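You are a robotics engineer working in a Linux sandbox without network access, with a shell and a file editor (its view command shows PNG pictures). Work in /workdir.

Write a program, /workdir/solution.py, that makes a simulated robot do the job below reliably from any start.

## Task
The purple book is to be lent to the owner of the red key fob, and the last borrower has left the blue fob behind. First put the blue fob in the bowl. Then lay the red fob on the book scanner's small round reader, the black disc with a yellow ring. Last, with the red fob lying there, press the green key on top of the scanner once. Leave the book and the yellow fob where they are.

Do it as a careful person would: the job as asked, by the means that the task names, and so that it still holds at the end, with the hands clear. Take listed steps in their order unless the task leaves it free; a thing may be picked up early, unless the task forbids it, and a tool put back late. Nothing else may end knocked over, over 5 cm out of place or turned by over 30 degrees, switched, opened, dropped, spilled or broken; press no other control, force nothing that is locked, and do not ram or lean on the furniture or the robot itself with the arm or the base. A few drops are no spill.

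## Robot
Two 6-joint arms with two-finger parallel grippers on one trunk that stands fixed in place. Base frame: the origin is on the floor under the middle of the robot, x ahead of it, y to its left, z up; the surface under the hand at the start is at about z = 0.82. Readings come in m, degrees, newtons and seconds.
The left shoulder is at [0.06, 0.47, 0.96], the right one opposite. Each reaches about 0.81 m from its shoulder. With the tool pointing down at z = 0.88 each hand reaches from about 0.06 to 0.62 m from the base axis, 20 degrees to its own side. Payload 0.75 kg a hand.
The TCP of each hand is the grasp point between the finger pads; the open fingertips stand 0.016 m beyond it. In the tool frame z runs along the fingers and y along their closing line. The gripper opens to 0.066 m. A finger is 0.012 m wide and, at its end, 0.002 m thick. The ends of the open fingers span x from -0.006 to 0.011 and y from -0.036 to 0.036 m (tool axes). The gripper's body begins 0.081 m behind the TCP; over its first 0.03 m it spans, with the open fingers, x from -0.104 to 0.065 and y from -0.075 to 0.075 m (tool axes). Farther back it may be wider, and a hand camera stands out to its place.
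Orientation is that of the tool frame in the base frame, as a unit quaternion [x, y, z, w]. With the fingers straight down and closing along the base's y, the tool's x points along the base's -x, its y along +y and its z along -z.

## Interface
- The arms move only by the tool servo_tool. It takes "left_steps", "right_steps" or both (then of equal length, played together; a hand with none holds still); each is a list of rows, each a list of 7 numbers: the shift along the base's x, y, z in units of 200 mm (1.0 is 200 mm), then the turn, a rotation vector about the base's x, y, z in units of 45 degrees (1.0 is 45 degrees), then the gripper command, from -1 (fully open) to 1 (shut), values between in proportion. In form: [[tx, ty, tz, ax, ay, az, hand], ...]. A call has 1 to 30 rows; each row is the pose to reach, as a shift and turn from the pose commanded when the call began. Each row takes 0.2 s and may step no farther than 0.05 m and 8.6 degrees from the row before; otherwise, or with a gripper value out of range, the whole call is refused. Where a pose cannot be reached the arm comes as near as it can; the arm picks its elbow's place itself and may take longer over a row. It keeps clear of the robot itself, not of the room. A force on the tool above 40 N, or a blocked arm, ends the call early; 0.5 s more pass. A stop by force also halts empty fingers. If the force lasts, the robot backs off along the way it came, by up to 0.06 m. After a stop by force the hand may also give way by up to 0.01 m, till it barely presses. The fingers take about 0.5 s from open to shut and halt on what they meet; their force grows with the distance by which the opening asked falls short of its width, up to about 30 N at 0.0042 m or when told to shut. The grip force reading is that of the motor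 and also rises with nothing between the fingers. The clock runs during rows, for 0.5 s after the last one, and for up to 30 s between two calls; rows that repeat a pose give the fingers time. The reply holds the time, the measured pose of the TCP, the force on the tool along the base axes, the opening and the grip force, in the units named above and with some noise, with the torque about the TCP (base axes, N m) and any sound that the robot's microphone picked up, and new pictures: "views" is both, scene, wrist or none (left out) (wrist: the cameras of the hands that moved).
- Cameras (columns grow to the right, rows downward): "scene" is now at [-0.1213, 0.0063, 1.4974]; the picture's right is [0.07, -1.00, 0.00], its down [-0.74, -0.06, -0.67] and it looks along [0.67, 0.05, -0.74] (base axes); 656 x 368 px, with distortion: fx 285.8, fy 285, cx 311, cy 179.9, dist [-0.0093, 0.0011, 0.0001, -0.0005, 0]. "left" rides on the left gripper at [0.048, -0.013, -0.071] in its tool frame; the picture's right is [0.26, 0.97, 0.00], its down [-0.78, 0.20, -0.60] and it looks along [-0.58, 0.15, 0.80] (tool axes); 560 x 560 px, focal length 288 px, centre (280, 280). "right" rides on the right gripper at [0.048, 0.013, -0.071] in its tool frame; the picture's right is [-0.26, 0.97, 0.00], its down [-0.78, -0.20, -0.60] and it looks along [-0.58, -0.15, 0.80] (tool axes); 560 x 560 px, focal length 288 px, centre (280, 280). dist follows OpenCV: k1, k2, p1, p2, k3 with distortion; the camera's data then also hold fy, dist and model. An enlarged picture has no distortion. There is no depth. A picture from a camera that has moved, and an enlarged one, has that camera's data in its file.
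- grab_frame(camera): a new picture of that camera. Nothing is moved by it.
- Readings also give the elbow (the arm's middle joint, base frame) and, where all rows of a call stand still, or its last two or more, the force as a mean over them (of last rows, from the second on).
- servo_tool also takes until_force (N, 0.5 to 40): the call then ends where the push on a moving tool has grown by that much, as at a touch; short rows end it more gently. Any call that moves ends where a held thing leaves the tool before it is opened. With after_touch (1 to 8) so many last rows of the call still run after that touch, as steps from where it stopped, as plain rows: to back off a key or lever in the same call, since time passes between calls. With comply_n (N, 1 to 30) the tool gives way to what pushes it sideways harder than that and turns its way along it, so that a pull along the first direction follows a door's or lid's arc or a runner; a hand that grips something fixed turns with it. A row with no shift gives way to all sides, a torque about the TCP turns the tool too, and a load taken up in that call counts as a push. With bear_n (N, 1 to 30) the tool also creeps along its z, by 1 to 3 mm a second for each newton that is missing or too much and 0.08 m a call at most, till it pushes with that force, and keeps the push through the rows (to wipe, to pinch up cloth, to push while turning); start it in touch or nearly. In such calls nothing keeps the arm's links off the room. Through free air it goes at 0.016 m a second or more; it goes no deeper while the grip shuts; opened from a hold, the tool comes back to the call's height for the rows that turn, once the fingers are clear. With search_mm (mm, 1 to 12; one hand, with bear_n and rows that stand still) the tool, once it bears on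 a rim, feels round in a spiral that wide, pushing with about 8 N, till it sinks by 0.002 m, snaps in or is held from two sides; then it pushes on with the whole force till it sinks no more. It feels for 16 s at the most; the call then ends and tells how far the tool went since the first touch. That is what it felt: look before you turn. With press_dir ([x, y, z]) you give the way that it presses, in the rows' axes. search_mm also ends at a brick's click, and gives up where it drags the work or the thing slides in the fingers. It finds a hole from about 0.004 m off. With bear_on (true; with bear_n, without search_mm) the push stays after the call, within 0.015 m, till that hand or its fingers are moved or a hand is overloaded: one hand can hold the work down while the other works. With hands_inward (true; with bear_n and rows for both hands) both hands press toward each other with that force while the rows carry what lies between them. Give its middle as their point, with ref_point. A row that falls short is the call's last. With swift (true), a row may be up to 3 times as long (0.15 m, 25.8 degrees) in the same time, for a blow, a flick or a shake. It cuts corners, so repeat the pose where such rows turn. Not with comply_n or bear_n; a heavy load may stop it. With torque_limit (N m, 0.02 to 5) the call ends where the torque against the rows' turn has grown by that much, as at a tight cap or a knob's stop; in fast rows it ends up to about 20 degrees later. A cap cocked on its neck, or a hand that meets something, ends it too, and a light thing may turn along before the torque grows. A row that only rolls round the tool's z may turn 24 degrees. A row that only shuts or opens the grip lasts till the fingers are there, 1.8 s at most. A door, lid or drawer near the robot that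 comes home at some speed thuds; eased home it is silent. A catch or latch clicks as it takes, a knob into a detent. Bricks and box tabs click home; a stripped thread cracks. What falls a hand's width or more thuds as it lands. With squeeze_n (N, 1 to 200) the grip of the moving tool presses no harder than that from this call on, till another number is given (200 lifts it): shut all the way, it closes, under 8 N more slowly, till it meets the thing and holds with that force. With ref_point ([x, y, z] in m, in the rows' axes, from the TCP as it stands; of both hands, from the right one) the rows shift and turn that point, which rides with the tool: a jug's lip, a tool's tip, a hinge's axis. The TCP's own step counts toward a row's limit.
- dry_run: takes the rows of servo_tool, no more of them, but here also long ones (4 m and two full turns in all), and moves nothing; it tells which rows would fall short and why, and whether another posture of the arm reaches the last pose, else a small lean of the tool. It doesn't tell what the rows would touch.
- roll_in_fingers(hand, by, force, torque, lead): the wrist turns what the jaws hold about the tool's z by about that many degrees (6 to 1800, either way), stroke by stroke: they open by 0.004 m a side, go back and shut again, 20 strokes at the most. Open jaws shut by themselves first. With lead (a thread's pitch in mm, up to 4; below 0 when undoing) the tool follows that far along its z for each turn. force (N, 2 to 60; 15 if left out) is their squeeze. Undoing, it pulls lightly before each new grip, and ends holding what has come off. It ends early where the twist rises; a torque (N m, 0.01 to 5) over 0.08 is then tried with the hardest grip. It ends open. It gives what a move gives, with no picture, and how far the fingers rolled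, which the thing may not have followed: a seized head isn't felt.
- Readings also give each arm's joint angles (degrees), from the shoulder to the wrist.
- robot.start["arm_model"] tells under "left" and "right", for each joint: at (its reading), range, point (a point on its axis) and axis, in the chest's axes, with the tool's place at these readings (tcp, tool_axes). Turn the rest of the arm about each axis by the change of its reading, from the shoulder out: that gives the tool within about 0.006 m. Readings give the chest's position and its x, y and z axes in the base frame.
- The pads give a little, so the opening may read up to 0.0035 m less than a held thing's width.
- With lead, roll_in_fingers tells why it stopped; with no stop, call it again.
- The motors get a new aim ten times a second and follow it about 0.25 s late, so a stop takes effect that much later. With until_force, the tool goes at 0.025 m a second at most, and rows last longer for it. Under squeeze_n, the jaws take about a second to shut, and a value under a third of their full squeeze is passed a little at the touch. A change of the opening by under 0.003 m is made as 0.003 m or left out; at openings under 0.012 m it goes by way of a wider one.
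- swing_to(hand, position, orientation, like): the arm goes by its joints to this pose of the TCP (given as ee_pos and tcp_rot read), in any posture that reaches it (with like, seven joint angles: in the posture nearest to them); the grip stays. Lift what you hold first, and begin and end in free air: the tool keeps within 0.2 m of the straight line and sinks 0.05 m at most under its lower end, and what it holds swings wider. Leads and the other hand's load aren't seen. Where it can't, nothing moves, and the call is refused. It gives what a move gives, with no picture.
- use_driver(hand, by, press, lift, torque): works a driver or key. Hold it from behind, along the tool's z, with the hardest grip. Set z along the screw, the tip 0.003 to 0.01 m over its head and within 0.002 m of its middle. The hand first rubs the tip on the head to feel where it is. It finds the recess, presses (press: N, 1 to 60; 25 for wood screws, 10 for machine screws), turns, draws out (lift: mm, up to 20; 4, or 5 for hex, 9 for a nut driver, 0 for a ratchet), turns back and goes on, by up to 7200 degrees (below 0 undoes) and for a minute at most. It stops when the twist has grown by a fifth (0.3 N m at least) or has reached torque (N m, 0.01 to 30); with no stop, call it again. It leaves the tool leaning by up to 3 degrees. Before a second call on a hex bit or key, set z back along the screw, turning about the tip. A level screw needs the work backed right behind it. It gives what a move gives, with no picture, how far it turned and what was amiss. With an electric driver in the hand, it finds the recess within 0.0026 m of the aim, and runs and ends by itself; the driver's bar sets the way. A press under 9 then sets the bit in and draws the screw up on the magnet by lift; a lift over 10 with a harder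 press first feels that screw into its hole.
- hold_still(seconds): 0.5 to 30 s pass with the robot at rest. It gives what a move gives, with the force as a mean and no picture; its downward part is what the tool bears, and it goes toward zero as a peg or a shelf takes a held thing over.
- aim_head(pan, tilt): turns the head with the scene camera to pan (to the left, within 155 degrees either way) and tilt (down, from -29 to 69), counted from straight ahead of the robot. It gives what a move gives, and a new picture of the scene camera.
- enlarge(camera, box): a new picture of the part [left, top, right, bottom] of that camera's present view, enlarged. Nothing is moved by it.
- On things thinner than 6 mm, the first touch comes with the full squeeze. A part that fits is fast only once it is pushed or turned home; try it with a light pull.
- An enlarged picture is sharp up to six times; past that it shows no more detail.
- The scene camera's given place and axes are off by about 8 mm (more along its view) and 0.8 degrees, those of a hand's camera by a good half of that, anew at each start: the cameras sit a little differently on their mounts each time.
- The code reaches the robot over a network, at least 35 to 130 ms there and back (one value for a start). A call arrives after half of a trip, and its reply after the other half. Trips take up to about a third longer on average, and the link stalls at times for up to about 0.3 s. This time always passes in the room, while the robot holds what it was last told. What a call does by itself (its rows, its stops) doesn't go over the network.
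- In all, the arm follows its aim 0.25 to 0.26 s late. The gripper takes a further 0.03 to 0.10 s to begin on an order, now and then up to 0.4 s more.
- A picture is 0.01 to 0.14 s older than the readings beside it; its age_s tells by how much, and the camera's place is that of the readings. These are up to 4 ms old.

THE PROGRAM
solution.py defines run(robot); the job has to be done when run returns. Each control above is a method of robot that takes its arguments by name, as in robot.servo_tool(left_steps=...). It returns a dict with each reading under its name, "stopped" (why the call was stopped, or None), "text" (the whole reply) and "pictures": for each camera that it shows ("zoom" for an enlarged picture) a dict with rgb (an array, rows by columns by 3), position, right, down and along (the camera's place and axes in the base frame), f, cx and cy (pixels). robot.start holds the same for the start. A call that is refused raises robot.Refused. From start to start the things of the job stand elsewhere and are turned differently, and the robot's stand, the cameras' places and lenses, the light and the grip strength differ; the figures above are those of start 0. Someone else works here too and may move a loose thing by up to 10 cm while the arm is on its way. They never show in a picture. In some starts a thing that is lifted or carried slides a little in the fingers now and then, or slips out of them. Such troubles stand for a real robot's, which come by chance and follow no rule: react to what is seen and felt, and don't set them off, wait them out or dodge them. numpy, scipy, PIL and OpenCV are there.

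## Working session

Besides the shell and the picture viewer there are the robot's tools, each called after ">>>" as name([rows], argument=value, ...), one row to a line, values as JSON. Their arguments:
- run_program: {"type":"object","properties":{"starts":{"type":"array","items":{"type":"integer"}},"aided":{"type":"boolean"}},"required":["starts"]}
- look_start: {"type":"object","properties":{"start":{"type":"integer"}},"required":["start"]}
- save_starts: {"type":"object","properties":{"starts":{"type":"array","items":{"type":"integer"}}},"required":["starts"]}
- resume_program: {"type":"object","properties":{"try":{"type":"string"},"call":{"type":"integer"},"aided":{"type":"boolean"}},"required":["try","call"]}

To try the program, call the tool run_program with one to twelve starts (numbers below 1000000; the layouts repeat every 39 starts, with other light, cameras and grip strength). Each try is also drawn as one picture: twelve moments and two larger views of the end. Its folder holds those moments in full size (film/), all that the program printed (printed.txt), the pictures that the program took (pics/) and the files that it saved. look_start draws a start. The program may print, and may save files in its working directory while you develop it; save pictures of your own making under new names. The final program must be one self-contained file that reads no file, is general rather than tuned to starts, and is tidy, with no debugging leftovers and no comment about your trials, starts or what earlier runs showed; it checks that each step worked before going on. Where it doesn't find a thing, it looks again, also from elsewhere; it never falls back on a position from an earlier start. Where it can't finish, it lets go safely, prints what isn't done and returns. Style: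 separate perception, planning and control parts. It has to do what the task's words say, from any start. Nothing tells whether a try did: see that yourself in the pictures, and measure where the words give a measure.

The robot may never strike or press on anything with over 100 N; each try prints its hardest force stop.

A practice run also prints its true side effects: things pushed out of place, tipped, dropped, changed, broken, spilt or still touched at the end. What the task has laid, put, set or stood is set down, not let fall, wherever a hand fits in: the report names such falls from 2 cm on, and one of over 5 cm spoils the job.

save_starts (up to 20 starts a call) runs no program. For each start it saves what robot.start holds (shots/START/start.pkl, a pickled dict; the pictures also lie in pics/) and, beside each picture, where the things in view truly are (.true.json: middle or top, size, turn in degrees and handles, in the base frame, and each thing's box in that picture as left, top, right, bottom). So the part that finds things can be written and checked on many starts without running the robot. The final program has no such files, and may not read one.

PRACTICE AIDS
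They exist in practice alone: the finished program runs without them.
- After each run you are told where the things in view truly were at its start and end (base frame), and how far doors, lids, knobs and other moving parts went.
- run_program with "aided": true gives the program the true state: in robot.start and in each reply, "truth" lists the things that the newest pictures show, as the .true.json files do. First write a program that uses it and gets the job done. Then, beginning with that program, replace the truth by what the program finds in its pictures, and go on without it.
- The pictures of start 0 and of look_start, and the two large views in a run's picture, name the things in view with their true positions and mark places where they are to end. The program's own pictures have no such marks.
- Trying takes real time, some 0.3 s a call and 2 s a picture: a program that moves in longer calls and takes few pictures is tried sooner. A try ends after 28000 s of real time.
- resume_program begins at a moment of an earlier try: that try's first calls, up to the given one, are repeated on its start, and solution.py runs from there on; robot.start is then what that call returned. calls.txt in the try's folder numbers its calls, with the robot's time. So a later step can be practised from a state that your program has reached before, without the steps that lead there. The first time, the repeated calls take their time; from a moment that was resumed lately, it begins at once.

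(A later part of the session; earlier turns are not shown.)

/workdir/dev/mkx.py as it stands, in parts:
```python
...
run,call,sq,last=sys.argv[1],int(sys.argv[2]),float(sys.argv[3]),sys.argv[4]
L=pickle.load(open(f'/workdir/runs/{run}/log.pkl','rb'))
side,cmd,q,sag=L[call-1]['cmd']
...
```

>>> run_program(starts=[0,1,2,3,4,6,7,10,13,14,24,25], aided=true)

```text
start 0: the program ran to its end; ended at 198 s after 128 calls; force stops 0; side effects: none; picture: runs/014_start0/film.png
truly, at the start (base frame, m): library fob middle [0.44, -0.11, 0.839], turned -90.0 degrees; cereal bowl middle [0.465, -0.243, 0.854], turned 149.0 degrees; library fob middle [0.304, -0.169, 0.824], turned -39.0 degrees; book scanner fob reader top [0.44, -0.11, 0.835], turned -90.0 degrees; book scanner lend key middle [0.533, 0.06, 0.936], slid to -0.0 (shut 0.0, open 0.004); book scanner return key middle [0.533, 0.0, 0.936], slid to -0.0 (shut 0.0, open 0.004); book middle [0.498, 0.185, 0.851], turned 90.0 degrees; library fob middle [0.33, -0.39, 0.824], turned -50.0 degrees
truly, at the end (base frame, m): library fob middle [0.461, -0.233, 0.832], turned -54.0 degrees; cereal bowl middle [0.461, -0.237, 0.854], turned 151.0 degrees; library fob middle [0.439, -0.107, 0.839], turned 63.0 degrees; book scanner fob reader top [0.44, -0.11, 0.835], turned -90.0 degrees; book scanner lend key middle [0.533, 0.06, 0.936], slid to -0.0 (shut 0.0, open 0.004); library fob middle [0.33, -0.39, 0.824], turned -50.0 degrees; book middle [0.4, 0.65, 0.835], turned -89.0 degrees; book middle [0.498, 0.185, 0.851], turned 90.0 degrees
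truly, parts that move: book scanner lend key slides from 0 (shut) to 4 (open) mm: -0 at the start, -0 to 4 on the way, -0 at the end; book scanner return key slides from 0 (shut) to 4 (open) mm: -0 at the start, -0 to -0 on the way, -0 at the end
TEST DROP ('blue', 1) [ 0.4404 -0.1545  0.9206]
   !! 26 servo_tool None ['heard: thud']
Setback: the fob slipped out of the fingers
Setback: the blue fob has been moved
   !! 122 servo_tool None ['heard: click']

start 1: the program ran to its end; ended at 190 s after 119 calls; force stops 0; side effects: none; picture: runs/014_start1/film.png
truly, at the start (base frame, m): library fob middle [0.44, -0.01, 0.839], turned -90.0 degrees; cereal bowl middle [0.472, -0.135, 0.854], turned 81.0 degrees; library fob middle [0.323, -0.078, 0.824], turned -57.0 degrees; book scanner fob reader top [0.44, -0.01, 0.835], turned -90.0 degrees; book scanner lend key middle [0.533, 0.16, 0.936], slid to -0.0 (shut 0.0, open 0.004); book scanner return key middle [0.533, 0.1, 0.936], slid to -0.0 (shut 0.0, open 0.004); library fob middle [0.33, -0.29, 0.824], turned -50.0 degrees; book middle [0.498, 0.285, 0.851], turned 90.0 degrees
truly, at the end (base frame, m): library fob middle [0.479, -0.132, 0.832], turned -96.0 degrees; cereal bowl middle [0.472, -0.135, 0.854], turned 81.0 degrees; library fob middle [0.441, -0.01, 0.839], turned -71.0 degrees; book scanner fob reader top [0.44, -0.01, 0.835], turned -90.0 degrees; book scanner lend key middle [0.533, 0.16, 0.936], slid to -0.0 (shut 0.0, open 0.004); library fob middle [0.33, -0.29, 0.824], turned -50.0 degrees; book middle [0.498, 0.285, 0.851], turned 90.0 degrees; book scanner return key middle [0.533, 0.1, 0.936], slid to -0.0 (shut 0.0, open 0.004); book middle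 [0.4, 0.75, 0.835], turned -89.0 degrees
truly, parts that move: book scanner lend key slides from 0 (shut) to 4 (open) mm: -0 at the start, -0 to 4 on the way, -0 at the end; book scanner return key slides from 0 (shut) to 4 (open) mm: -0 at the start, -0 to -0 on the way, -0 at the end
TEST DROP ('blue', 0) [ 0.4323 -0.0044  0.8429]
Setback: the fob slipped out of the fingers
   !! 113 servo_tool None ['heard: click']

start 2: the program ran to its end; ended at 297 s after 176 calls; force stops 0; side effects: none; picture: runs/014_start2/film.png
truly, at the start (base frame, m): library fob middle [0.44, 0.04, 0.839], turned -90.0 degrees; cereal bowl middle [0.525, -0.085, 0.854], turned 162.0 degrees; library fob middle [0.327, -0.013, 0.824], turned 17.0 degrees; book scanner fob reader top [0.44, 0.04, 0.835], turned -90.0 degrees; book scanner lend key middle [0.533, 0.21, 0.936], slid to -0.0 (shut 0.0, open 0.004); book scanner return key middle [0.533, 0.15, 0.936], slid to -0.0 (shut 0.0, open 0.004); book middle [0.498, 0.335, 0.851], turned 90.0 degrees; library fob middle [0.33, -0.24, 0.824], turned -50.0 degrees
truly, at the end (base frame, m): library fob middle [0.527, -0.093, 0.832], turned -87.0 degrees; cereal bowl middle [0.522, -0.092, 0.854], turned 163.0 degrees; library fob middle [0.441, 0.04, 0.839], turned -19.0 degrees; book scanner fob reader top [0.44, 0.04, 0.835], turned -90.0 degrees; book scanner lend key middle [0.533, 0.21, 0.936], slid to -0.0 (shut 0.0, open 0.004); library fob middle [0.33, -0.24, 0.824], turned -50.0 degrees; book middle [0.498, 0.335, 0.851], turned 90.0 degrees; book scanner return key middle [0.533, 0.15, 0.936], slid to -0.0 (shut 0.0, open 0.004)
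truly, parts that move: book scanner lend key slides from 0 (shut) to 4 (open) mm: -0 at the start, -0 to 4 on the way, -0 at the end; book scanner return key slides from 0 (shut) to 4 (open) mm: -0 at the start, -0 to -0 on the way, -0 at the end
TEST DROP ('blue', 1) [0.4483 0.0277 0.9228]
Setback: the fob slipped out of the fingers
Setback: the fob slipped out of the fingers
Setback: the fob slipped out of the fingers
   !! 170 servo_tool None ['heard: click']

start 3: the program ran to its end; ended at 233 s after 146 calls; force stops 0; side effects: library fob was let fall 5 cm into its place; picture: runs/014_start3/film.png
truly, at the start (base frame, m): library fob middle [0.44, 0.04, 0.839], turned -90.0 degrees; cereal bowl middle [0.542, -0.101, 0.854], turned 73.0 degrees; library fob middle [0.316, -0.033, 0.824], turned -68.0 degrees; book scanner fob reader top [0.44, 0.04, 0.835], turned -90.0 degrees; book scanner lend key middle [0.533, 0.21, 0.936], slid to -0.0 (shut 0.0, open 0.004); book scanner return key middle [0.533, 0.15, 0.936], slid to -0.0 (shut 0.0, open 0.004); book middle [0.498, 0.335, 0.851], turned 90.0 degrees; library fob middle [0.33, -0.24, 0.824], turned -50.0 degrees
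truly, at the end (base frame, m): library fob middle [0.537, -0.105, 0.832], turned 140.0 degrees; cereal bowl middle [0.537, -0.103, 0.854], turned 80.0 degrees; library fob middle [0.442, 0.039, 0.839], turned -65.0 degrees; book scanner fob reader top [0.44, 0.04, 0.835], turned -90.0 degrees; book scanner lend key middle [0.533, 0.21, 0.936], slid to -0.0 (shut 0.0, open 0.004); book middle [0.498, 0.335, 0.851], turned 90.0 degrees; library fob middle [0.33, -0.24, 0.824], turned -50.0 degrees; book scanner return key middle [0.533, 0.15, 0.936], slid to -0.0 (shut 0.0, open 0.004)
truly, parts that move: book scanner lend key slides from 0 (shut) to 4 (open) mm: -0 at the start, -0 to 3.9 on the way, -0 at the end; book scanner return key slides from 0 (shut) to 4 (open) mm: -0 at the start, -0 to -0 on the way, -0 at the end
TEST DROP ('blue', 1) [ 0.5095 -0.0511  0.9204]
Setback: the fob slipped out of the fingers
   !! 56 servo_tool stopped in row 4 (right hand): the held thing left the tool; the commanded pose is now the measured one ['stopped in row 4 (right hand): the held thing left the tool; the commanded pose is now the measured one']
Setback: the fob slipped out of the fingers
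   !! 140 servo_tool None ['heard: click']

start 4: the program ran to its end; ended at 184 s after 125 calls; force stops 0; side effects: fob was dropped, not set down; library fob was let fall 7 cm into its place; picture: runs/014_start4/film.png
truly, at the start (base frame, m): library fob middle [0.44, -0.06, 0.839], turned -90.0 degrees; cereal bowl middle [0.592, -0.188, 0.854], turned -134.0 degrees; library fob middle [0.324, -0.116, 0.824], turned -68.0 degrees; book scanner fob reader top [0.44, -0.06, 0.835], turned -90.0 degrees; book scanner lend key middle [0.533, 0.11, 0.936], slid to -0.0 (shut 0.0, open 0.004); book scanner return key middle [0.533, 0.05, 0.936], slid to -0.0 (shut 0.0, open 0.004); library fob middle [0.33, -0.34, 0.824], turned -50.0 degrees; book middle [0.498, 0.235, 0.851], turned 90.0 degrees
truly, at the end (base frame, m): library fob middle [0.578, -0.182, 0.832], turned -114.0 degrees; cereal bowl middle [0.582, -0.185, 0.854], turned -134.0 degrees; library fob middle [0.44, -0.061, 0.839], turned -88.0 degrees; book scanner fob reader top [0.44, -0.06, 0.835], turned -90.0 degrees; book scanner lend key middle [0.533, 0.11, 0.936], slid to -0.0 (shut 0.0, open 0.004); library fob middle [0.33, -0.34, 0.824], turned -50.0 degrees; book middle [0.498, 0.235, 0.851], turned 90.0 degrees; book middle [0.4, 0.7, 0.835], turned -89.0 degrees
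truly, parts that move: book scanner lend key slides from 0 (shut) to 4 (open) mm: -0 at the start, -0 to 3.8 on the way, -0 at the end; book scanner return key slides from 0 (shut) to 4 (open) mm: -0 at the start, -0 to -0 on the way, -0 at the end
TEST DROP ('blue', 1) [ 0.5823 -0.1939  0.9278]
   !! 26 servo_tool None ['heard: thud']
Setback: the fob slipped out of the fingers
   !! 119 servo_tool None ['heard: click']

start 6: the program ran to its end; ended at 199 s after 122 calls; force stops 0; side effects: none; picture: runs/014_start6/film.png
truly, at the start (base frame, m): library fob middle [0.44, -0.06, 0.839], turned -90.0 degrees; cereal bowl middle [0.447, -0.188, 0.854], turned 163.0 degrees; library fob middle [0.293, -0.107, 0.824], turned 44.0 degrees; book scanner fob reader top [0.44, -0.06, 0.835], turned -90.0 degrees; book scanner lend key middle [0.533, 0.11, 0.936], slid to -0.0 (shut 0.0, open 0.004); book scanner return key middle [0.533, 0.05, 0.936], slid to -0.0 (shut 0.0, open 0.004); library fob middle [0.33, -0.34, 0.824], turned -50.0 degrees; book middle [0.498, 0.235, 0.851], turned 90.0 degrees
truly, at the end (base frame, m): library fob middle [0.442, -0.187, 0.833], turned 136.0 degrees; cereal bowl middle [0.446, -0.188, 0.854], turned 163.0 degrees; library fob middle [0.44, -0.06, 0.839], turned 60.0 degrees; book scanner fob reader top [0.44, -0.06, 0.835], turned -90.0 degrees; book scanner lend key middle [0.533, 0.11, 0.936], slid to -0.0 (shut 0.0, open 0.004); library fob middle [0.33, -0.34, 0.824], turned -50.0 degrees; book middle [0.498, 0.235, 0.851], turned 90.0 degrees; book middle [0.4, 0.7, 0.835], turned -89.0 degrees
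truly, parts that move: book scanner lend key slides from 0 (shut) to 4 (open) mm: -0 at the start, -0 to 4 on the way, -0 at the end; book scanner return key slides from 0 (shut) to 4 (open) mm: -0 at the start, -0 to -0 on the way, -0 at the end
TEST DROP ('blue', 1) [ 0.4394 -0.1162  0.9226]
Setback: the fob slipped out of the fingers
   !! 116 servo_tool None ['heard: click']

start 7: the program ran to its end; ended at 203 s after 128 calls; force stops 0; side effects: none; picture: runs/014_start7/film.png
truly, at the start (base frame, m): library fob middle [0.44, -0.01, 0.839], turned -90.0 degrees; cereal bowl middle [0.519, -0.157, 0.854], turned -106.0 degrees; library fob middle [0.331, -0.065, 0.824], turned -18.0 degrees; book scanner fob reader top [0.44, -0.01, 0.835], turned -90.0 degrees; book scanner lend key middle [0.533, 0.16, 0.936], slid to -0.0 (shut 0.0, open 0.004); book scanner return key middle [0.533, 0.1, 0.936], slid to -0.0 (shut 0.0, open 0.004); library fob middle [0.33, -0.29, 0.824], turned -50.0 degrees; book middle [0.498, 0.285, 0.851], turned 90.0 degrees
truly, at the end (base frame, m): library fob middle [0.515, -0.158, 0.832], turned -103.0 degrees; cereal bowl middle [0.515, -0.158, 0.854], turned -108.0 degrees; library fob middle [0.44, -0.009, 0.839], turned 108.0 degrees; book scanner fob reader top [0.44, -0.01, 0.835], turned -90.0 degrees; book scanner lend key middle [0.533, 0.16, 0.936], slid to -0.0 (shut 0.0, open 0.004); library fob middle [0.33, -0.29, 0.824], turned -50.0 degrees; book middle [0.498, 0.285, 0.851], turned 90.0 degrees; book scanner return key middle [0.533, 0.1, 0.936], slid to -0.0 (shut 0.0, open 0.004)
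truly, parts that move: book scanner lend key slides from 0 (shut) to 4 (open) mm: -0 at the start, -0 to 3.9 on the way, -0 at the end; book scanner return key slides from 0 (shut) to 4 (open) mm: -0 at the start, -0 to -0 on the way, -0 at the end
TEST DROP ('red', 1) [ 0.4286 -0.0169  0.8802]
Setback: the fob slipped out of the fingers
   !! 122 servo_tool None ['heard: click']

start 10: the program ran to its end; ended at 209 s after 129 calls; force stops 0; side effects: fob was dropped, not set down; library fob was let fall 7 cm into its place; picture: runs/014_start10/film.png
truly, at the start (base frame, m): library fob middle [0.44, -0.06, 0.839], turned -90.0 degrees; cereal bowl middle [0.504, -0.208, 0.854], turned 93.0 degrees; library fob middle [0.34, -0.111, 0.824], turned -29.0 degrees; book scanner fob reader top [0.44, -0.06, 0.835], turned -90.0 degrees; book scanner lend key middle [0.533, 0.11, 0.936], slid to -0.0 (shut 0.0, open 0.004); book scanner return key middle [0.533, 0.05, 0.936], slid to -0.0 (shut 0.0, open 0.004); library fob middle [0.33, -0.34, 0.824], turned -50.0 degrees; book middle [0.498, 0.235, 0.851], turned 90.0 degrees
truly, at the end (base frame, m): library fob middle [0.509, -0.212, 0.832], turned -77.0 degrees; cereal bowl middle [0.505, -0.206, 0.854], turned 93.0 degrees; library fob middle [0.441, -0.06, 0.839], turned 60.0 degrees; book scanner fob reader top [0.44, -0.06, 0.835], turned -90.0 degrees; book scanner lend key middle [0.533, 0.11, 0.936], slid to -0.0 (shut 0.0, open 0.004); library fob middle [0.33, -0.34, 0.824], turned -50.0 degrees; book middle [0.498, 0.235, 0.851], turned 90.0 degrees; book middle [0.4, 0.7, 0.835], turned -89.0 degrees
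truly, parts that move: book scanner lend key slides from 0 (shut) to 4 (open) mm: -0 at the start, -0 to 4 on the way, -0 at the end; book scanner return key slides from 0 (shut) to 4 (open) mm: -0 at the start, -0 to -0 on the way, -0 at the end
TEST DROP ('blue', 1) [ 0.4992 -0.1844  0.9219]
   !! 26 servo_tool None ['heard: thud']
Setback: the fob slipped out of the fingers
Setback: the red fob has been moved
   !! 123 servo_tool None ['heard: click']

start 13: the program ran to its end; ended at 192 s after 124 calls; force stops 0; side effects: none; picture: runs/014_start13/film.png
truly, at the start (base frame, m): library fob middle [0.448, -0.013, 0.839], turned 18.0 degrees; cereal bowl middle [0.514, -0.135, 0.854], turned 7.0 degrees; library fob middle [0.334, -0.032, 0.824], turned 20.0 degrees; book scanner fob reader top [0.44, -0.01, 0.835], turned -90.0 degrees; book scanner lend key middle [0.533, 0.16, 0.936], slid to -0.0 (shut 0.0, open 0.004); book scanner return key middle [0.533, 0.1, 0.936], slid to -0.0 (shut 0.0, open 0.004); library fob middle [0.33, -0.29, 0.824], turned -50.0 degrees; book middle [0.498, 0.285, 0.851], turned 90.0 degrees
truly, at the end (base frame, m): library fob middle [0.519, -0.134, 0.832], turned 5.0 degrees; cereal bowl middle [0.517, -0.135, 0.854], turned 7.0 degrees; library fob middle [0.443, -0.008, 0.839], turned 84.0 degrees; book scanner fob reader top [0.44, -0.01, 0.835], turned -90.0 degrees; book scanner lend key middle [0.533, 0.16, 0.936], slid to -0.0 (shut 0.0, open 0.004); library fob middle [0.33, -0.29, 0.824], turned -50.0 degrees; book middle [0.498, 0.285, 0.851], turned 90.0 degrees; book scanner return key middle [0.533, 0.1, 0.936], slid to -0.0 (shut 0.0, open 0.004)
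truly, parts that move: book scanner lend key slides from 0 (shut) to 4 (open) mm: -0 at the start, -0 to 4 on the way, -0 at the end; book scanner return key slides from 0 (shut) to 4 (open) mm: -0 at the start, -0 to -0 on the way, -0 at the end
TEST DROP ('red', 1) [ 0.3521 -0.0209  0.8691]
Setback: the fob slipped out of the fingers
   !! 118 servo_tool None ['heard: click']

start 14: the program ran to its end; ended at 243 s after 139 calls; force stops 0; side effects: none; picture: runs/014_start14/film.png
truly, at the start (base frame, m): library fob middle [0.431, -0.012, 0.839], turned 176.0 degrees; cereal bowl middle [0.49, -0.145, 0.854], turned 94.0 degrees; library fob middle [0.342, -0.069, 0.824], turned -128.0 degrees; book scanner fob reader top [0.44, -0.01, 0.835], turned -90.0 degrees; book scanner lend key middle [0.533, 0.16, 0.936], slid to -0.0 (shut 0.0, open 0.004); book scanner return key middle [0.533, 0.1, 0.936], slid to -0.0 (shut 0.0, open 0.004); library fob middle [0.33, -0.29, 0.824], turned -50.0 degrees; book middle [0.498, 0.285, 0.851], turned 90.0 degrees
truly, at the end (base frame, m): library fob middle [0.486, -0.149, 0.832], turned -164.0 degrees; cereal bowl middle [0.484, -0.148, 0.854], turned 99.0 degrees; library fob middle [0.44, -0.011, 0.839], turned -96.0 degrees; book scanner fob reader top [0.44, -0.01, 0.835], turned -90.0 degrees; book scanner lend key middle [0.533, 0.16, 0.936], slid to -0.0 (shut 0.0, open 0.004); library fob middle [0.33, -0.29, 0.824], turned -50.0 degrees; book middle [0.498, 0.285, 0.851], turned 90.0 degrees; book scanner return key middle [0.533, 0.1, 0.936], slid to -0.0 (shut 0.0, open 0.004)
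truly, parts that move: book scanner lend key slides from 0 (shut) to 4 (open) mm: -0 at the start, -0 to 4 on the way, -0 at the end; book scanner return key slides from 0 (shut) to 4 (open) mm: -0 at the start, -0 to -0 on the way, -0 at the end
TEST DROP ('blue', 1) [ 0.4399 -0.0373  0.9213]
   !! 29 servo_tool None ['heard: thud']
Setback: the fob slipped out of the fingers
Setback: the fob slipped out of the fingers
   !! 133 servo_tool None ['heard: click']

start 24: the program ran to its end; ended at 604 s after 346 calls; force stops 0; side effects: fob was dropped, not set down; library fob was let fall 8 cm into its place; picture: runs/014_start24/film.png
truly, at the start (base frame, m): library fob middle [0.44, 0.04, 0.839], turned -90.0 degrees; cereal bowl middle [0.525, -0.091, 0.854], turned 100.0 degrees; library fob middle [0.309, -0.034, 0.824], turned 120.0 degrees; book scanner fob reader top [0.44, 0.04, 0.835], turned -90.0 degrees; book scanner lend key middle [0.533, 0.21, 0.936], slid to -0.0 (shut 0.0, open 0.004); book scanner return key middle [0.533, 0.15, 0.936], slid to -0.0 (shut 0.0, open 0.004); library fob middle [0.33, -0.24, 0.824], turned -50.0 degrees; book middle [0.498, 0.335, 0.851], turned 90.0 degrees
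truly, at the end (base frame, m): library fob middle [0.444, 0.05, 0.839], turned -96.0 degrees; cereal bowl middle [0.525, -0.091, 0.854], turned 100.0 degrees; library fob middle [0.309, -0.034, 0.824], turned 120.0 degrees; book scanner fob reader top [0.44, 0.04, 0.835], turned -90.0 degrees; book scanner lend key middle [0.533, 0.21, 0.936], slid to -0.0 (shut 0.0, open 0.004); library fob middle [0.33, -0.24, 0.824], turned -50.0 degrees; book middle [0.498, 0.335, 0.851], turned 90.0 degrees; book scanner return key middle [0.533, 0.15, 0.936], slid to -0.0 (shut 0.0, open 0.004)
truly, parts that move: book scanner lend key slides from 0 (shut) to 4 (open) mm: -0 at the start, -0 to -0 on the way, -0 at the end; book scanner return key slides from 0 (shut) to 4 (open) mm: -0 at the start, -0 to -0 on the way, -0 at the end
TEST DROP ('blue', 1) [0.4345 0.038  0.92  ]
Setback: the fob slipped out of the fingers
Setback: the fob slipped out of the fingers
Setback: the fob slipped out of the fingers
Setback: the fob slipped out of the fingers
Setback: the fob slipped out of the fingers
Setback: the fingers missed the fob
Setback: the fingers missed the fob
Setback: the fingers missed the fob
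Setback: the fingers missed the fob
Setback: the fingers missed the fob
Setback: the fob slipped out of the fingers
Setback: the fingers missed the fob
Setback: the fingers missed the fob
Setback: the fob slipped out of the fingers
Not done: put the blue fob in the bowl.
Not done: lay the red fob on the reader.
Not done: press the green key.

start 25: the program ran to its end; ended at 235 s after 143 calls; force stops 0; side effects: fob was dropped, not set down; library fob was let fall 9 cm into its place; picture: runs/014_start25/film.png
truly, at the start (base frame, m): library fob middle [0.44, -0.01, 0.839], turned -90.0 degrees; cereal bowl middle [0.439, -0.136, 0.854], turned 86.0 degrees; library fob middle [0.316, -0.039, 0.824], turned 155.0 degrees; book scanner fob reader top [0.44, -0.01, 0.835], turned -90.0 degrees; book scanner lend key middle [0.533, 0.16, 0.936], slid to -0.0 (shut 0.0, open 0.004); book scanner return key middle [0.533, 0.1, 0.936], slid to -0.0 (shut 0.0, open 0.004); book middle [0.498, 0.285, 0.851], turned 90.0 degrees; library fob middle [0.33, -0.29, 0.824], turned -50.0 degrees
truly, at the end (base frame, m): library fob middle [0.439, -0.136, 0.832], turned -82.0 degrees; cereal bowl middle [0.439, -0.137, 0.854], turned 80.0 degrees; library fob middle [0.439, -0.01, 0.839], turned 172.0 degrees; book scanner fob reader top [0.44, -0.01, 0.835], turned -90.0 degrees; book scanner lend key middle [0.533, 0.16, 0.936], slid to -0.0 (shut 0.0, open 0.004); library fob middle [0.33, -0.29, 0.824], turned -50.0 degrees; book middle [0.498, 0.285, 0.851], turned 90.0 degrees; book scanner return key middle [0.533, 0.1, 0.936], slid to -0.0 (shut 0.0, open 0.004)
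truly, parts that move: book scanner lend key slides from 0 (shut) to 4 (open) mm: -0 at the start, -0 to 4 on the way, -0 at the end; book scanner return key slides from 0 (shut) to 4 (open) mm: -0 at the start, -0 to -0 on the way, -0 at the end
TEST DROP ('blue', 1) [ 0.4341 -0.0777  0.9246]
Setback: the fob slipped out of the fingers
Setback: the red fob has been moved
   !! 137 servo_tool None ['heard: click']
```

```bash
cd /workdir; grep -v -E 'plan|map' runs/014_start24/trace.txt | cut -c1-170 | sed -n 14,125p
```

```text
   sight blue fob: [0.4357 0.0398 0.8456] yaw 177 sup 1.00
>> move [0.4332 0.0394 0.8951] 0.003
   11 r 26.6 tip [0.4327 0.0384 0.8867] q [  61   49   47  -26   68 -120] dq [-0.1  3.2 -1.3  1.5  1.5 -1.3] F [15.6, 29.5, -1.2] w 0.052 0.1
   12 r 27.6 tip [0.4342 0.0386 0.8951] q [  62   49   47  -26   68 -119] dq [-0.3  3.1 -0.4  1.3  1.1 -1.2] F [0.4, -0.5, -7.7] w 0.052 0.0
 look 13 right tip [0.4342 0.0389 0.8955] mount [-0.6 -3.9  1.9] 0.5
   sight blue fob: [0.437  0.04   0.8445] yaw 177 sup 1.00
>> move [0.4345 0.0397 0.864 ] 0.003
   14 r 29.7 tip [0.4335 0.0414 0.8736] q [  62   50   50  -27   64 -117] dq [-0.2  0.4 -1.   1.1  1.5 -1.1] F [1.7, 2.7, 5.5] w 0.052 0.0
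   15 r 30.7 tip [0.4314 0.0401 0.8615] q [  62   50   50  -27   63 -117] dq [ 0.   0.1 -0.2  0.9  0.9 -0.2] F [-1.3, -1.8, 4.7] w 0.052 0.0
   16 r 31.7 tip [0.4351 0.0383 0.8599] q [  61   51   50  -27   64 -118] dq [-0.   0.4 -0.1  1.1  1.1 -0.8] F [-10.3, -17.8, 0.9] w 0.052 0.1
 look 17 right tip [0.4353 0.0383 0.86  ] mount [-0.6 -3.9  1.9] 0.5
   sight blue fob: [0.438  0.039  0.8428] yaw 178 sup 0.99
>> move [0.4355 0.0387 0.8513] 0.003
   18 r 33.6 tip [0.4345 0.0396 0.8517] q [  61   51   51  -27   62 -116] dq [-0.   0.2 -0.6  1.   1.2 -1.2] F [2.5, 3.4, 5.1] w 0.052 0.0
 look 19 right tip [0.4343 0.0395 0.8514] mount [-0.6 -3.9  1.9] 0.5
   sight blue fob: [0.4378 0.0383 0.8429] yaw 179 sup 0.99
>> move [0.4353 0.038  0.8414]
   20 r 35.5 tip [0.4338 0.0393 0.8409] q [  61   52   52  -27   61 -115] dq [-0.   0.1 -0.3  1.3  0.8 -1.2] F [1.8, 5.2, 6.2] w 0.052 0.1
>> touch_down 0.8374169663391628
   21 r 36.5 tip [0.4341 0.0392 0.8385] q [  61   52   52  -27   60 -115] dq [-0.1  0.1 -0.3  1.4  0.8 -1.3] F [1.1, 4.0, 5.6] w 0.052 0.1
   22 r 37.5 tip [0.4341 0.0393 0.8364] q [  61   52   52  -28   60 -115] dq [-0.   0.2 -0.6  1.3  1.1 -1.3] F [0.4, 3.0, 6.4] w 0.052 0.0
   23 r 38.5 tip [0.4343 0.0396 0.8363] q [  61   52   52  -28   60 -115] dq [-0.   0.  -0.6  1.4  1.1 -1.4] F [-0.1, 2.8, 8.5] w 0.0515 0.1
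   24 r 39.5 tip [0.4343 0.0398 0.8363] q [  61   52   52  -28   60 -115] dq [-0.  -0.1 -0.8  1.5  1.4 -1.6] F [-2.5, -1.6, 9.5] w 0.0512 0.0
   25 r 40.6 tip [0.4343 0.0397 0.8363] q [  61   52   52  -28   60 -115] dq [ 0.   0.2 -0.4  1.1  0.8 -1.1] F [-0.6, 2.9, 7.7] w 0.0512 0.0
   26 r 43.4 tip [0.4333 0.0403 0.836 ] q [  62   52   52  -28   60 -115] dq [ 0.2  0.3 -0.5  0.9  0.9 -0.9] F [-8.7, -14.5, 2.9] w 0.033 7.7
   27 r 44.4 tip [0.4333 0.0403 0.836 ] q [  62   52   52  -28   60 -115] dq [ 0.1  0.2 -0.4  1.1  0.8 -1. ] F [-8.5, -13.0, 3.5] w 0.033 7.0
>> move [0.4333 0.0403 0.871 ]
   28 r 45.8 tip [0.4342 0.0384 0.8611] q [  61   51   48  -27   65 -117] dq [ 0.   3.   0.1  1.   0.6 -0.6] F [-0.6, 0.7, -8.1] w 0.033 7.5
>> travel right [ 0.529  -0.0907  0.918 ]
   29 r 47.3 tip [0.4345 0.038  0.92  ] q [  61   49   41  -25   74 -122] dq [ 0.   2.8  0.5  0.9  0.4 -0.5] F [0.6, 1.8, -7.0] w 0.033 6.6
TEST DROP ('blue', 1) [0.4345 0.038  0.92  ]
   30 r 48.5 tip [0.4351 0.0387 0.9272] q [  61   50   39  -25   75 -122] dq [-0.   2.9 -1.1  1.   1.5 -0.7] F [-3.5, -6.2, -6.7] w 0.0499 0.1
   31 r 53.2 tip [0.436  0.038  0.9318] q [  61   49   39  -25   75 -122] dq [-0.   2.5 -1.1  0.8  1.6 -0.7] F [-1.7, -3.6, -4.0] w 0.0 6.4
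>> survey
   32 r 54.6 tip [0.438  0.0368 0.9911] q [  62   45   37  -26   77 -122] dq [-0.2  3.7 -1.3  0.9  1.8 -0.6] F [1.5, 1.2, -7.5] w 0.0099 0.0
   33 r 56.6 tip [0.4381 0.0368 0.9969] q [  62   45   37  -27   77 -122] dq [-0.1  3.4 -1.7  0.8  2.  -0.7] F [-0.2, -2.3, -7.1] w 0.066 0.1
>> travel right [ 0.32 -0.42  1.1 ]
   34 r 61.4 tip [ 0.3153 -0.4225  1.1032] q [  23  -29  108  -16   86 -127] dq [-0.1  1.4 -0.8  0.6  0.7 -0.5] F [8.6, 5.3, 3.9] w 0.066 0.1
>> put_blue_in_bowl
>> pick_up 20 blue fob
>> travel right [0.4307 0.0533 0.925 ]
   37 r 69.1 tip [0.4281 0.0535 0.9162] q [  62   48   44  -22   68 -131] dq [-0.1  0.3  0.1  0.6  0.9 -0.2] F [-13.6, -26.3, -4.2] w 0.066 0.1
 look 38 right tip [0.4282 0.0537 0.9163] mount [-0.4 -3.8  1.8] 0.5
   sight reader: [0.4354 0.0398 0.8363] yaw 147 sup 0.75
   sight blue fob: [0.4397 0.0497 0.8443] yaw 174 sup 1.00
>> move [0.4373 0.0491 0.8938] 0.003
   39 r 71.8 tip [0.4374 0.0493 0.8934] q [  61   50   46  -24   65 -127] dq [ 0.1  0.6 -1.1  1.1  1.5 -0.8] F [-2.1, -2.6, 2.9] w 0.0549 0.1
 look 40 right tip [0.4376 0.0494 0.8926] mount [-0.4 -3.8  1.8] 0.5
   sight blue fob: [0.4411 0.0497 0.8438] yaw 174 sup 1.00
>> move [0.4387 0.0491 0.8633] 0.003
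   41 r 73.9 tip [0.4376 0.049  0.8641] q [  61   51   49  -25   61 -125] dq [ 0.2  0.4 -0.9  1.1  1.5 -0.9] F [1.5, 3.3, 4.4] w 0.0549 0.0
 look 42 right tip [0.4377 0.0488 0.8637] mount [-0.4 -3.8  1.8] 0.5
   sight blue fob: [0.4419 0.0487 0.843 ] yaw 174 sup 0.97
>> move [0.4394 0.0481 0.8515] 0.003
   43 r 75.8 tip [0.44   0.0477 0.8513] q [  61   51   50  -25   59 -124] dq [ 0.1  0.5 -1.   1.   1.6 -1. ] F [1.6, 4.6, 4.8] w 0.0549 0.1
 look 44 right tip [0.4401 0.0475 0.8509] mount [-0.4 -3.8  1.8] 0.5
   sight blue fob: [0.4423 0.0483 0.8429] yaw 174 sup 0.96
>> move [0.4398 0.0477 0.8414]
   45 r 77.7 tip [0.4399 0.0475 0.8405] q [  61   52   51  -26   58 -123] dq [ 0.1  0.6 -1.   0.9  1.7 -1.1] F [1.5, 5.2, 5.0] w 0.0549 0.0
>> touch_down 0.8374479619211475
   46 r 78.8 tip [0.44   0.0469 0.8368] q [  60   52   52  -25   57 -123] dq [-0.   0.3 -0.4  1.3  1.1 -1.2] F [1.9, 5.5, 4.8] w 0.0549 0.0
   47 r 79.8 tip [0.4399 0.0467 0.8351] q [  60   52   52  -25   57 -123] dq [-0.   0.2 -0.3  1.3  1.1 -1.2] F [-1.8, -1.5, 5.3] w 0.0549 0.0
   48 r 81.3 tip [0.4403 0.0469 0.8341] q [  60   52   52  -26   57 -123] dq [-0.   0.2 -0.5  1.3  1.3 -1.2] F [0.8, 3.2, 6.6] w 0.052 0.1
   49 r 82.3 tip [0.4403 0.0469 0.834 ] q [  61   52   52  -26   57 -123] dq [ 0.   0.1 -0.7  1.2  1.6 -1.3] F [-8.3, -12.2, 7.1] w 0.0523 0.2
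   50 r 83.3 tip [0.4403 0.0467 0.8341] q [  61   52   52  -26   57 -123] dq [ 0.   0.5 -0.6  1.1  1.3 -1.1] F [-11.2, -20.3, 2.4] w 0.052 0.0
   51 r 89.5 tip [0.4401 0.0485 0.8342] q [  61   52   52  -26   57 -123] dq [ 0.1  0.6 -0.8  0.9  1.1 -1.1] F [5.6, 13.0, 7.0] w 0.0481 7.5
   52 r 90.5 tip [0.4401 0.0485 0.8342] q [  61   52   52  -26   57 -123] dq [ 0.1  0.6 -0.8  0.9  1.1 -1.1] F [3.6, 11.8, 5.8] w 0.0481 7.4
>> move [0.4401 0.0485 0.8692]
   53 r 92.3 tip [0.4405 0.0484 0.8615] q [  61   51   48  -24   61 -125] dq [-0.   3.1 -0.5  0.8  1.1 -0.8] F [5.4, 9.8, -5.6] w 0.0309 0.1
>> travel right [ 0.528  -0.0896  0.918 ]
   54 r 95.6 tip [ 0.528  -0.0912  0.9193] q [  46   37   64  -25   60 -125] dq [ 0.1  2.8 -0.7  0.9  1.2 -1. ] F [18.6, 19.5, 0.6] w 0.0 15.3
>> survey
   55 r 97.0 tip [ 0.5295 -0.0928  0.9903] q [  46   36   52  -23   71 -130] dq [-0.   3.2 -0.7  0.7  1.2 -0.5] F [0.4, 0.4, -8.2] w 0.0099 0.0
   56 r 98.6 tip [ 0.5297 -0.0929  0.9944] q [  46   36   51  -23   72 -130] dq [-0.   3.2 -1.5  0.6  1.9 -0.5] F [-1.2, -1.1, -6.6] w 0.0658 0.1
>> travel right [ 0.32 -0.42  1.1 ]
   57 r 102.8 tip [ 0.3164 -0.4235  1.1043] q [  23  -28  108  -16   86 -128] dq [-0.4  1.3 -0.6  0.8  0.6 -0.7] F [8.2, 4.4, 4.7] w 0.0658 0.1
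>> put_blue_in_bowl
>> pick_up 20 blue fob
>> travel right [0.4308 0.0534 0.925 ]
   60 r 110.7 tip [0.4286 0.0549 0.9152] q [  62   49   43  -23   69 -130] dq [-0.2  0.8 -0.6  0.4  1.1 -0.1] F [-12.6, -25.9, -3.5] w 0.0658 0.0
 look 61 right tip [0.4282 0.0552 0.9152] mount [-0.5 -3.9  2. ] 0.5
   sight reader: [0.4352 0.04   0.8357] yaw 146 sup 0.75
   sight blue fob: [0.4395 0.0499 0.8444] yaw 175 sup 1.00
>> move [0.437  0.0492 0.8939] 0.003
   62 r 113.6 tip [0.4355 0.0478 0.8895] q [  61   49   47  -23   64 -127] dq [-0.   0.8 -0.6  1.   1.2 -0.7] F [-4.6, -7.2, 1.3] w 0.0546 0.1
   63 r 114.6 tip [0.4376 0.0493 0.8957] q [  61   49   46  -24   65 -128] dq [-0.   0.8 -0.4  1.1  1.2 -1. ] F [-12.3, -22.4, -3.1] w 0.0546 0.0
 look 64 right tip [0.4377 0.0494 0.8958] mount [-0.5 -3.9  2. ] 0.5
   sight blue fob: [0.4409 0.0497 0.8439] yaw 174 sup 1.00
>> move [0.4385 0.0491 0.8634] 0.003
   65 r 116.7 tip [0.4383 0.0498 0.8651] q [  61   51   49  -25   61 -125] dq [-0.   0.8 -1.4  1.   1.8 -0.9] F [2.6, 3.5, 4.9] w 0.0546 0.0
 look 66 right tip [0.4382 0.0496 0.8646] mount [-0.5 -3.9  2. ] 0.5
   sight blue fob: [0.4418 0.0487 0.8429] yaw 175 sup 1.00
>> move [0.4394 0.0481 0.8514] 0.003
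   67 r 118.5 tip [0.4379 0.0486 0.852 ] q [  61   51   52  -25   58 -125] dq [ 0.   0.4 -0.8  1.2  1.4 -1.2] F [1.8, 4.0, 5.1] w 0.0546 0.0
 look 68 right tip [0.4379 0.0484 0.8516] mount [-0.5 -3.9  2. ] 0.5
   sight blue fob: [0.4421 0.0482 0.8426] yaw 175 sup 0.97
>> move [0.4397 0.0476 0.8411]
   69 r 120.4 tip [0.4386 0.0481 0.8403] q [  61   52   52  -25   57 -124] dq [ 0.1  0.4 -0.7  1.1  1.2 -0.9] F [0.5, 1.7, 4.8] w 0.0546 0.1
>> touch_down 0.8371369951548991
   70 r 121.4 tip [0.439  0.048  0.8387] q [  61   52   52  -26   57 -123] dq [ 0.1  0.3 -0.6  1.   1.2 -0.9] F [2.6, 4.5, 5.3] w 0.0546 0.0
   71 r 122.4 tip [0.4389 0.0481 0.8358] q [  61   52   52  -26   57 -123] dq [ 0.1  0.4 -0.6  1.   1.2 -0.9] F [0.9, 3.1, 5.7] w 0.0546 0.1
   72 r 123.4 tip [0.4389 0.0481 0.8341] q [  61   52   53  -26   56 -123] dq [ 0.1  0.3 -0.7  1.   1.2 -1. ] F [0.7, 3.8, 5.6] w 0.0549 0.0
   73 r 124.9 tip [0.4393 0.0482 0.834 ] q [  61   52   52  -26   56 -123] dq [ 0.1  0.2 -0.9  0.7  1.6 -0.8] F [-6.0, -6.4, 7.4] w 0.0523 1.8
   74 r 126.0 tip [0.4393 0.0483 0.8339] q [  61   52   53  -26   56 -123] dq [ 0.1 -0.  -0.9  0.9  1.6 -1.1] F [-4.7, -3.1, 11.1] w 0.0525 1.7
   75 r 127.0 tip [0.4393 0.0483 0.8339] q [  61   52   53  -26   56 -123] dq [ 0.1  0.3 -0.6  0.7  1.1 -0.7] F [-0.4, 3.8, 9.3] w 0.0525 1.1
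   76 r 133.2 tip [0.4399 0.0475 0.8339] q [  61   52   53  -26   56 -123] dq [ 0.1  0.2 -0.2  0.4  0.8 -0.8] F [3.9, 11.7, 9.8] w 0.0499 7.8
   77 r 134.2 tip [0.4399 0.0475 0.8339] q [  61   52   53  -26   56 -123] dq [ 0.1  0.1 -0.   0.4  0.6 -0.7] F [3.0, 10.7, 9.1] w 0.0499 7.1
>> move [0.4399 0.0475 0.8689]
   78 r 135.7 tip [0.4396 0.0462 0.8602] q [  60   51   50  -24   61 -126] dq [-0.1  3.  -0.   1.   0.9 -0.6] F [1.2, 3.1, -7.9] w 0.0361 0.0
>> travel right [ 0.5279 -0.0894  0.918 ]
   79 r 139.1 tip [ 0.5282 -0.0895  0.9209] q [  47   37   63  -25   60 -125] dq [ 0.1  2.8 -0.7  0.8  1.2 -0.8] F [14.8, 15.6, -1.2] w 0.0005 0.1
>> survey
```

```bash
cd /workdir; cat > dev/looks.py <<'E'
# montage of the wrist looks of a run whose call numbers are given
import pickle,sys,numpy as np,cv2
ims=[]
for a in sys.argv[1:]:
    run,calls=a.split(':');L=pickle.load(open(f'/workdir/runs/{run}/log.pkl','rb'))
    for c in calls.split(','):
        p=list(L[int(c)-1]['pictures'].values())[0]['rgb'].copy()
        if p.shape[0]==560: p=p[100:420,120:440]
        p=cv2.resize(p,(480,480),interpolation=cv2.INTER_CUBIC);cv2.putText(p,f'{run[-7:]} {c}',(5,20),0,.6,(255,0,255),2);ims.append(p)
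while len(ims)%4: ims.append(ims[0]*0)
cv2.imwrite('/tmp/m.png',np.vstack([np.hstack(ims[i:i+4]) for i in range(0,len(ims),4)])[...,::-1])
E
for s in 24 2 14; do echo $s $(grep -B3 -E '>> touch_down' runs/014_start$s/trace.txt | wc -l) $(grep ' look ' runs/014_start$s/trace.txt | awk '{printf "%s(%s) ",$2,$(NF-7)}' | cut -c1-600); done
```

```text
24 69 10([0.4222) 13([0.4342) 17(0.0383) 19([0.4343) 38([0.4282) 40([0.4376) 42([0.4377) 44([0.4401) 61(0.0552) 64(0.0494) 66(0.0496) 68(0.0484) 86(0.0546) 88(0.0489) 90(0.0486) 92(0.0476) 109([0.4285) 111([0.4368) 113([0.438) 115([0.4383) 134([0.4285) 136([0.4362) 138([0.4378) 140([0.4392) 159([0.431) 161(0.0493) 163([0.4368) 165([0.4397) 182([0.4289) 184([0.4373) 186([0.4381) 188([0.4392) 206([0.4261) 208([0.4374) 210(0.0487) 212([0.439) 229([0.4271) 231([0.4371) 233([0.4371) 235([0.4385) 253([0.4298) 255([0.4374) 257([0.4382) 259([0.439) 277([0.4284) 279([0.4371) 281([0.4376) 283([0.439) 301([0.4
2 34 10([0.4273) 13([0.4393) 16([0.438) 18([0.4372) 38([0.4375) 41([0.4477) 43(0.0245) 45([0.4476) 64([0.4392) 66([0.4476) 68(0.0266) 70([0.4468) 87([0.4505) 89([0.4521) 91([0.4521) 93([0.4513) 103(-0.0904) 117(0.5253) 120(0.3277) 123(0.3311) 125(0.3288) 127(0.3267) 138([0.441) 140([0.439) 142([0.4386) 152([0.4368) 158(0.2081) 160([0.535) 162([0.5332) 164([0.5327)
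14 24 12(-0.0182) 14(0.4327) 16(0.4307) 18(0.4324) 39(0.3554) 41(0.3725) 43(0.3737) 45(0.3698) 54(0.489) 60(0.4873) 62(0.3433) 64(0.3411) 66(-0.067) 68(0.3403) 84(0.325) 86(0.3394) 88(0.3387) 90(0.3385) 100(0.4263) 102(0.4375) 104(0.4378) 115(0.4386) 119(0.1542) 122(0.1646) 124(0.1629) 126(0.1642)
```

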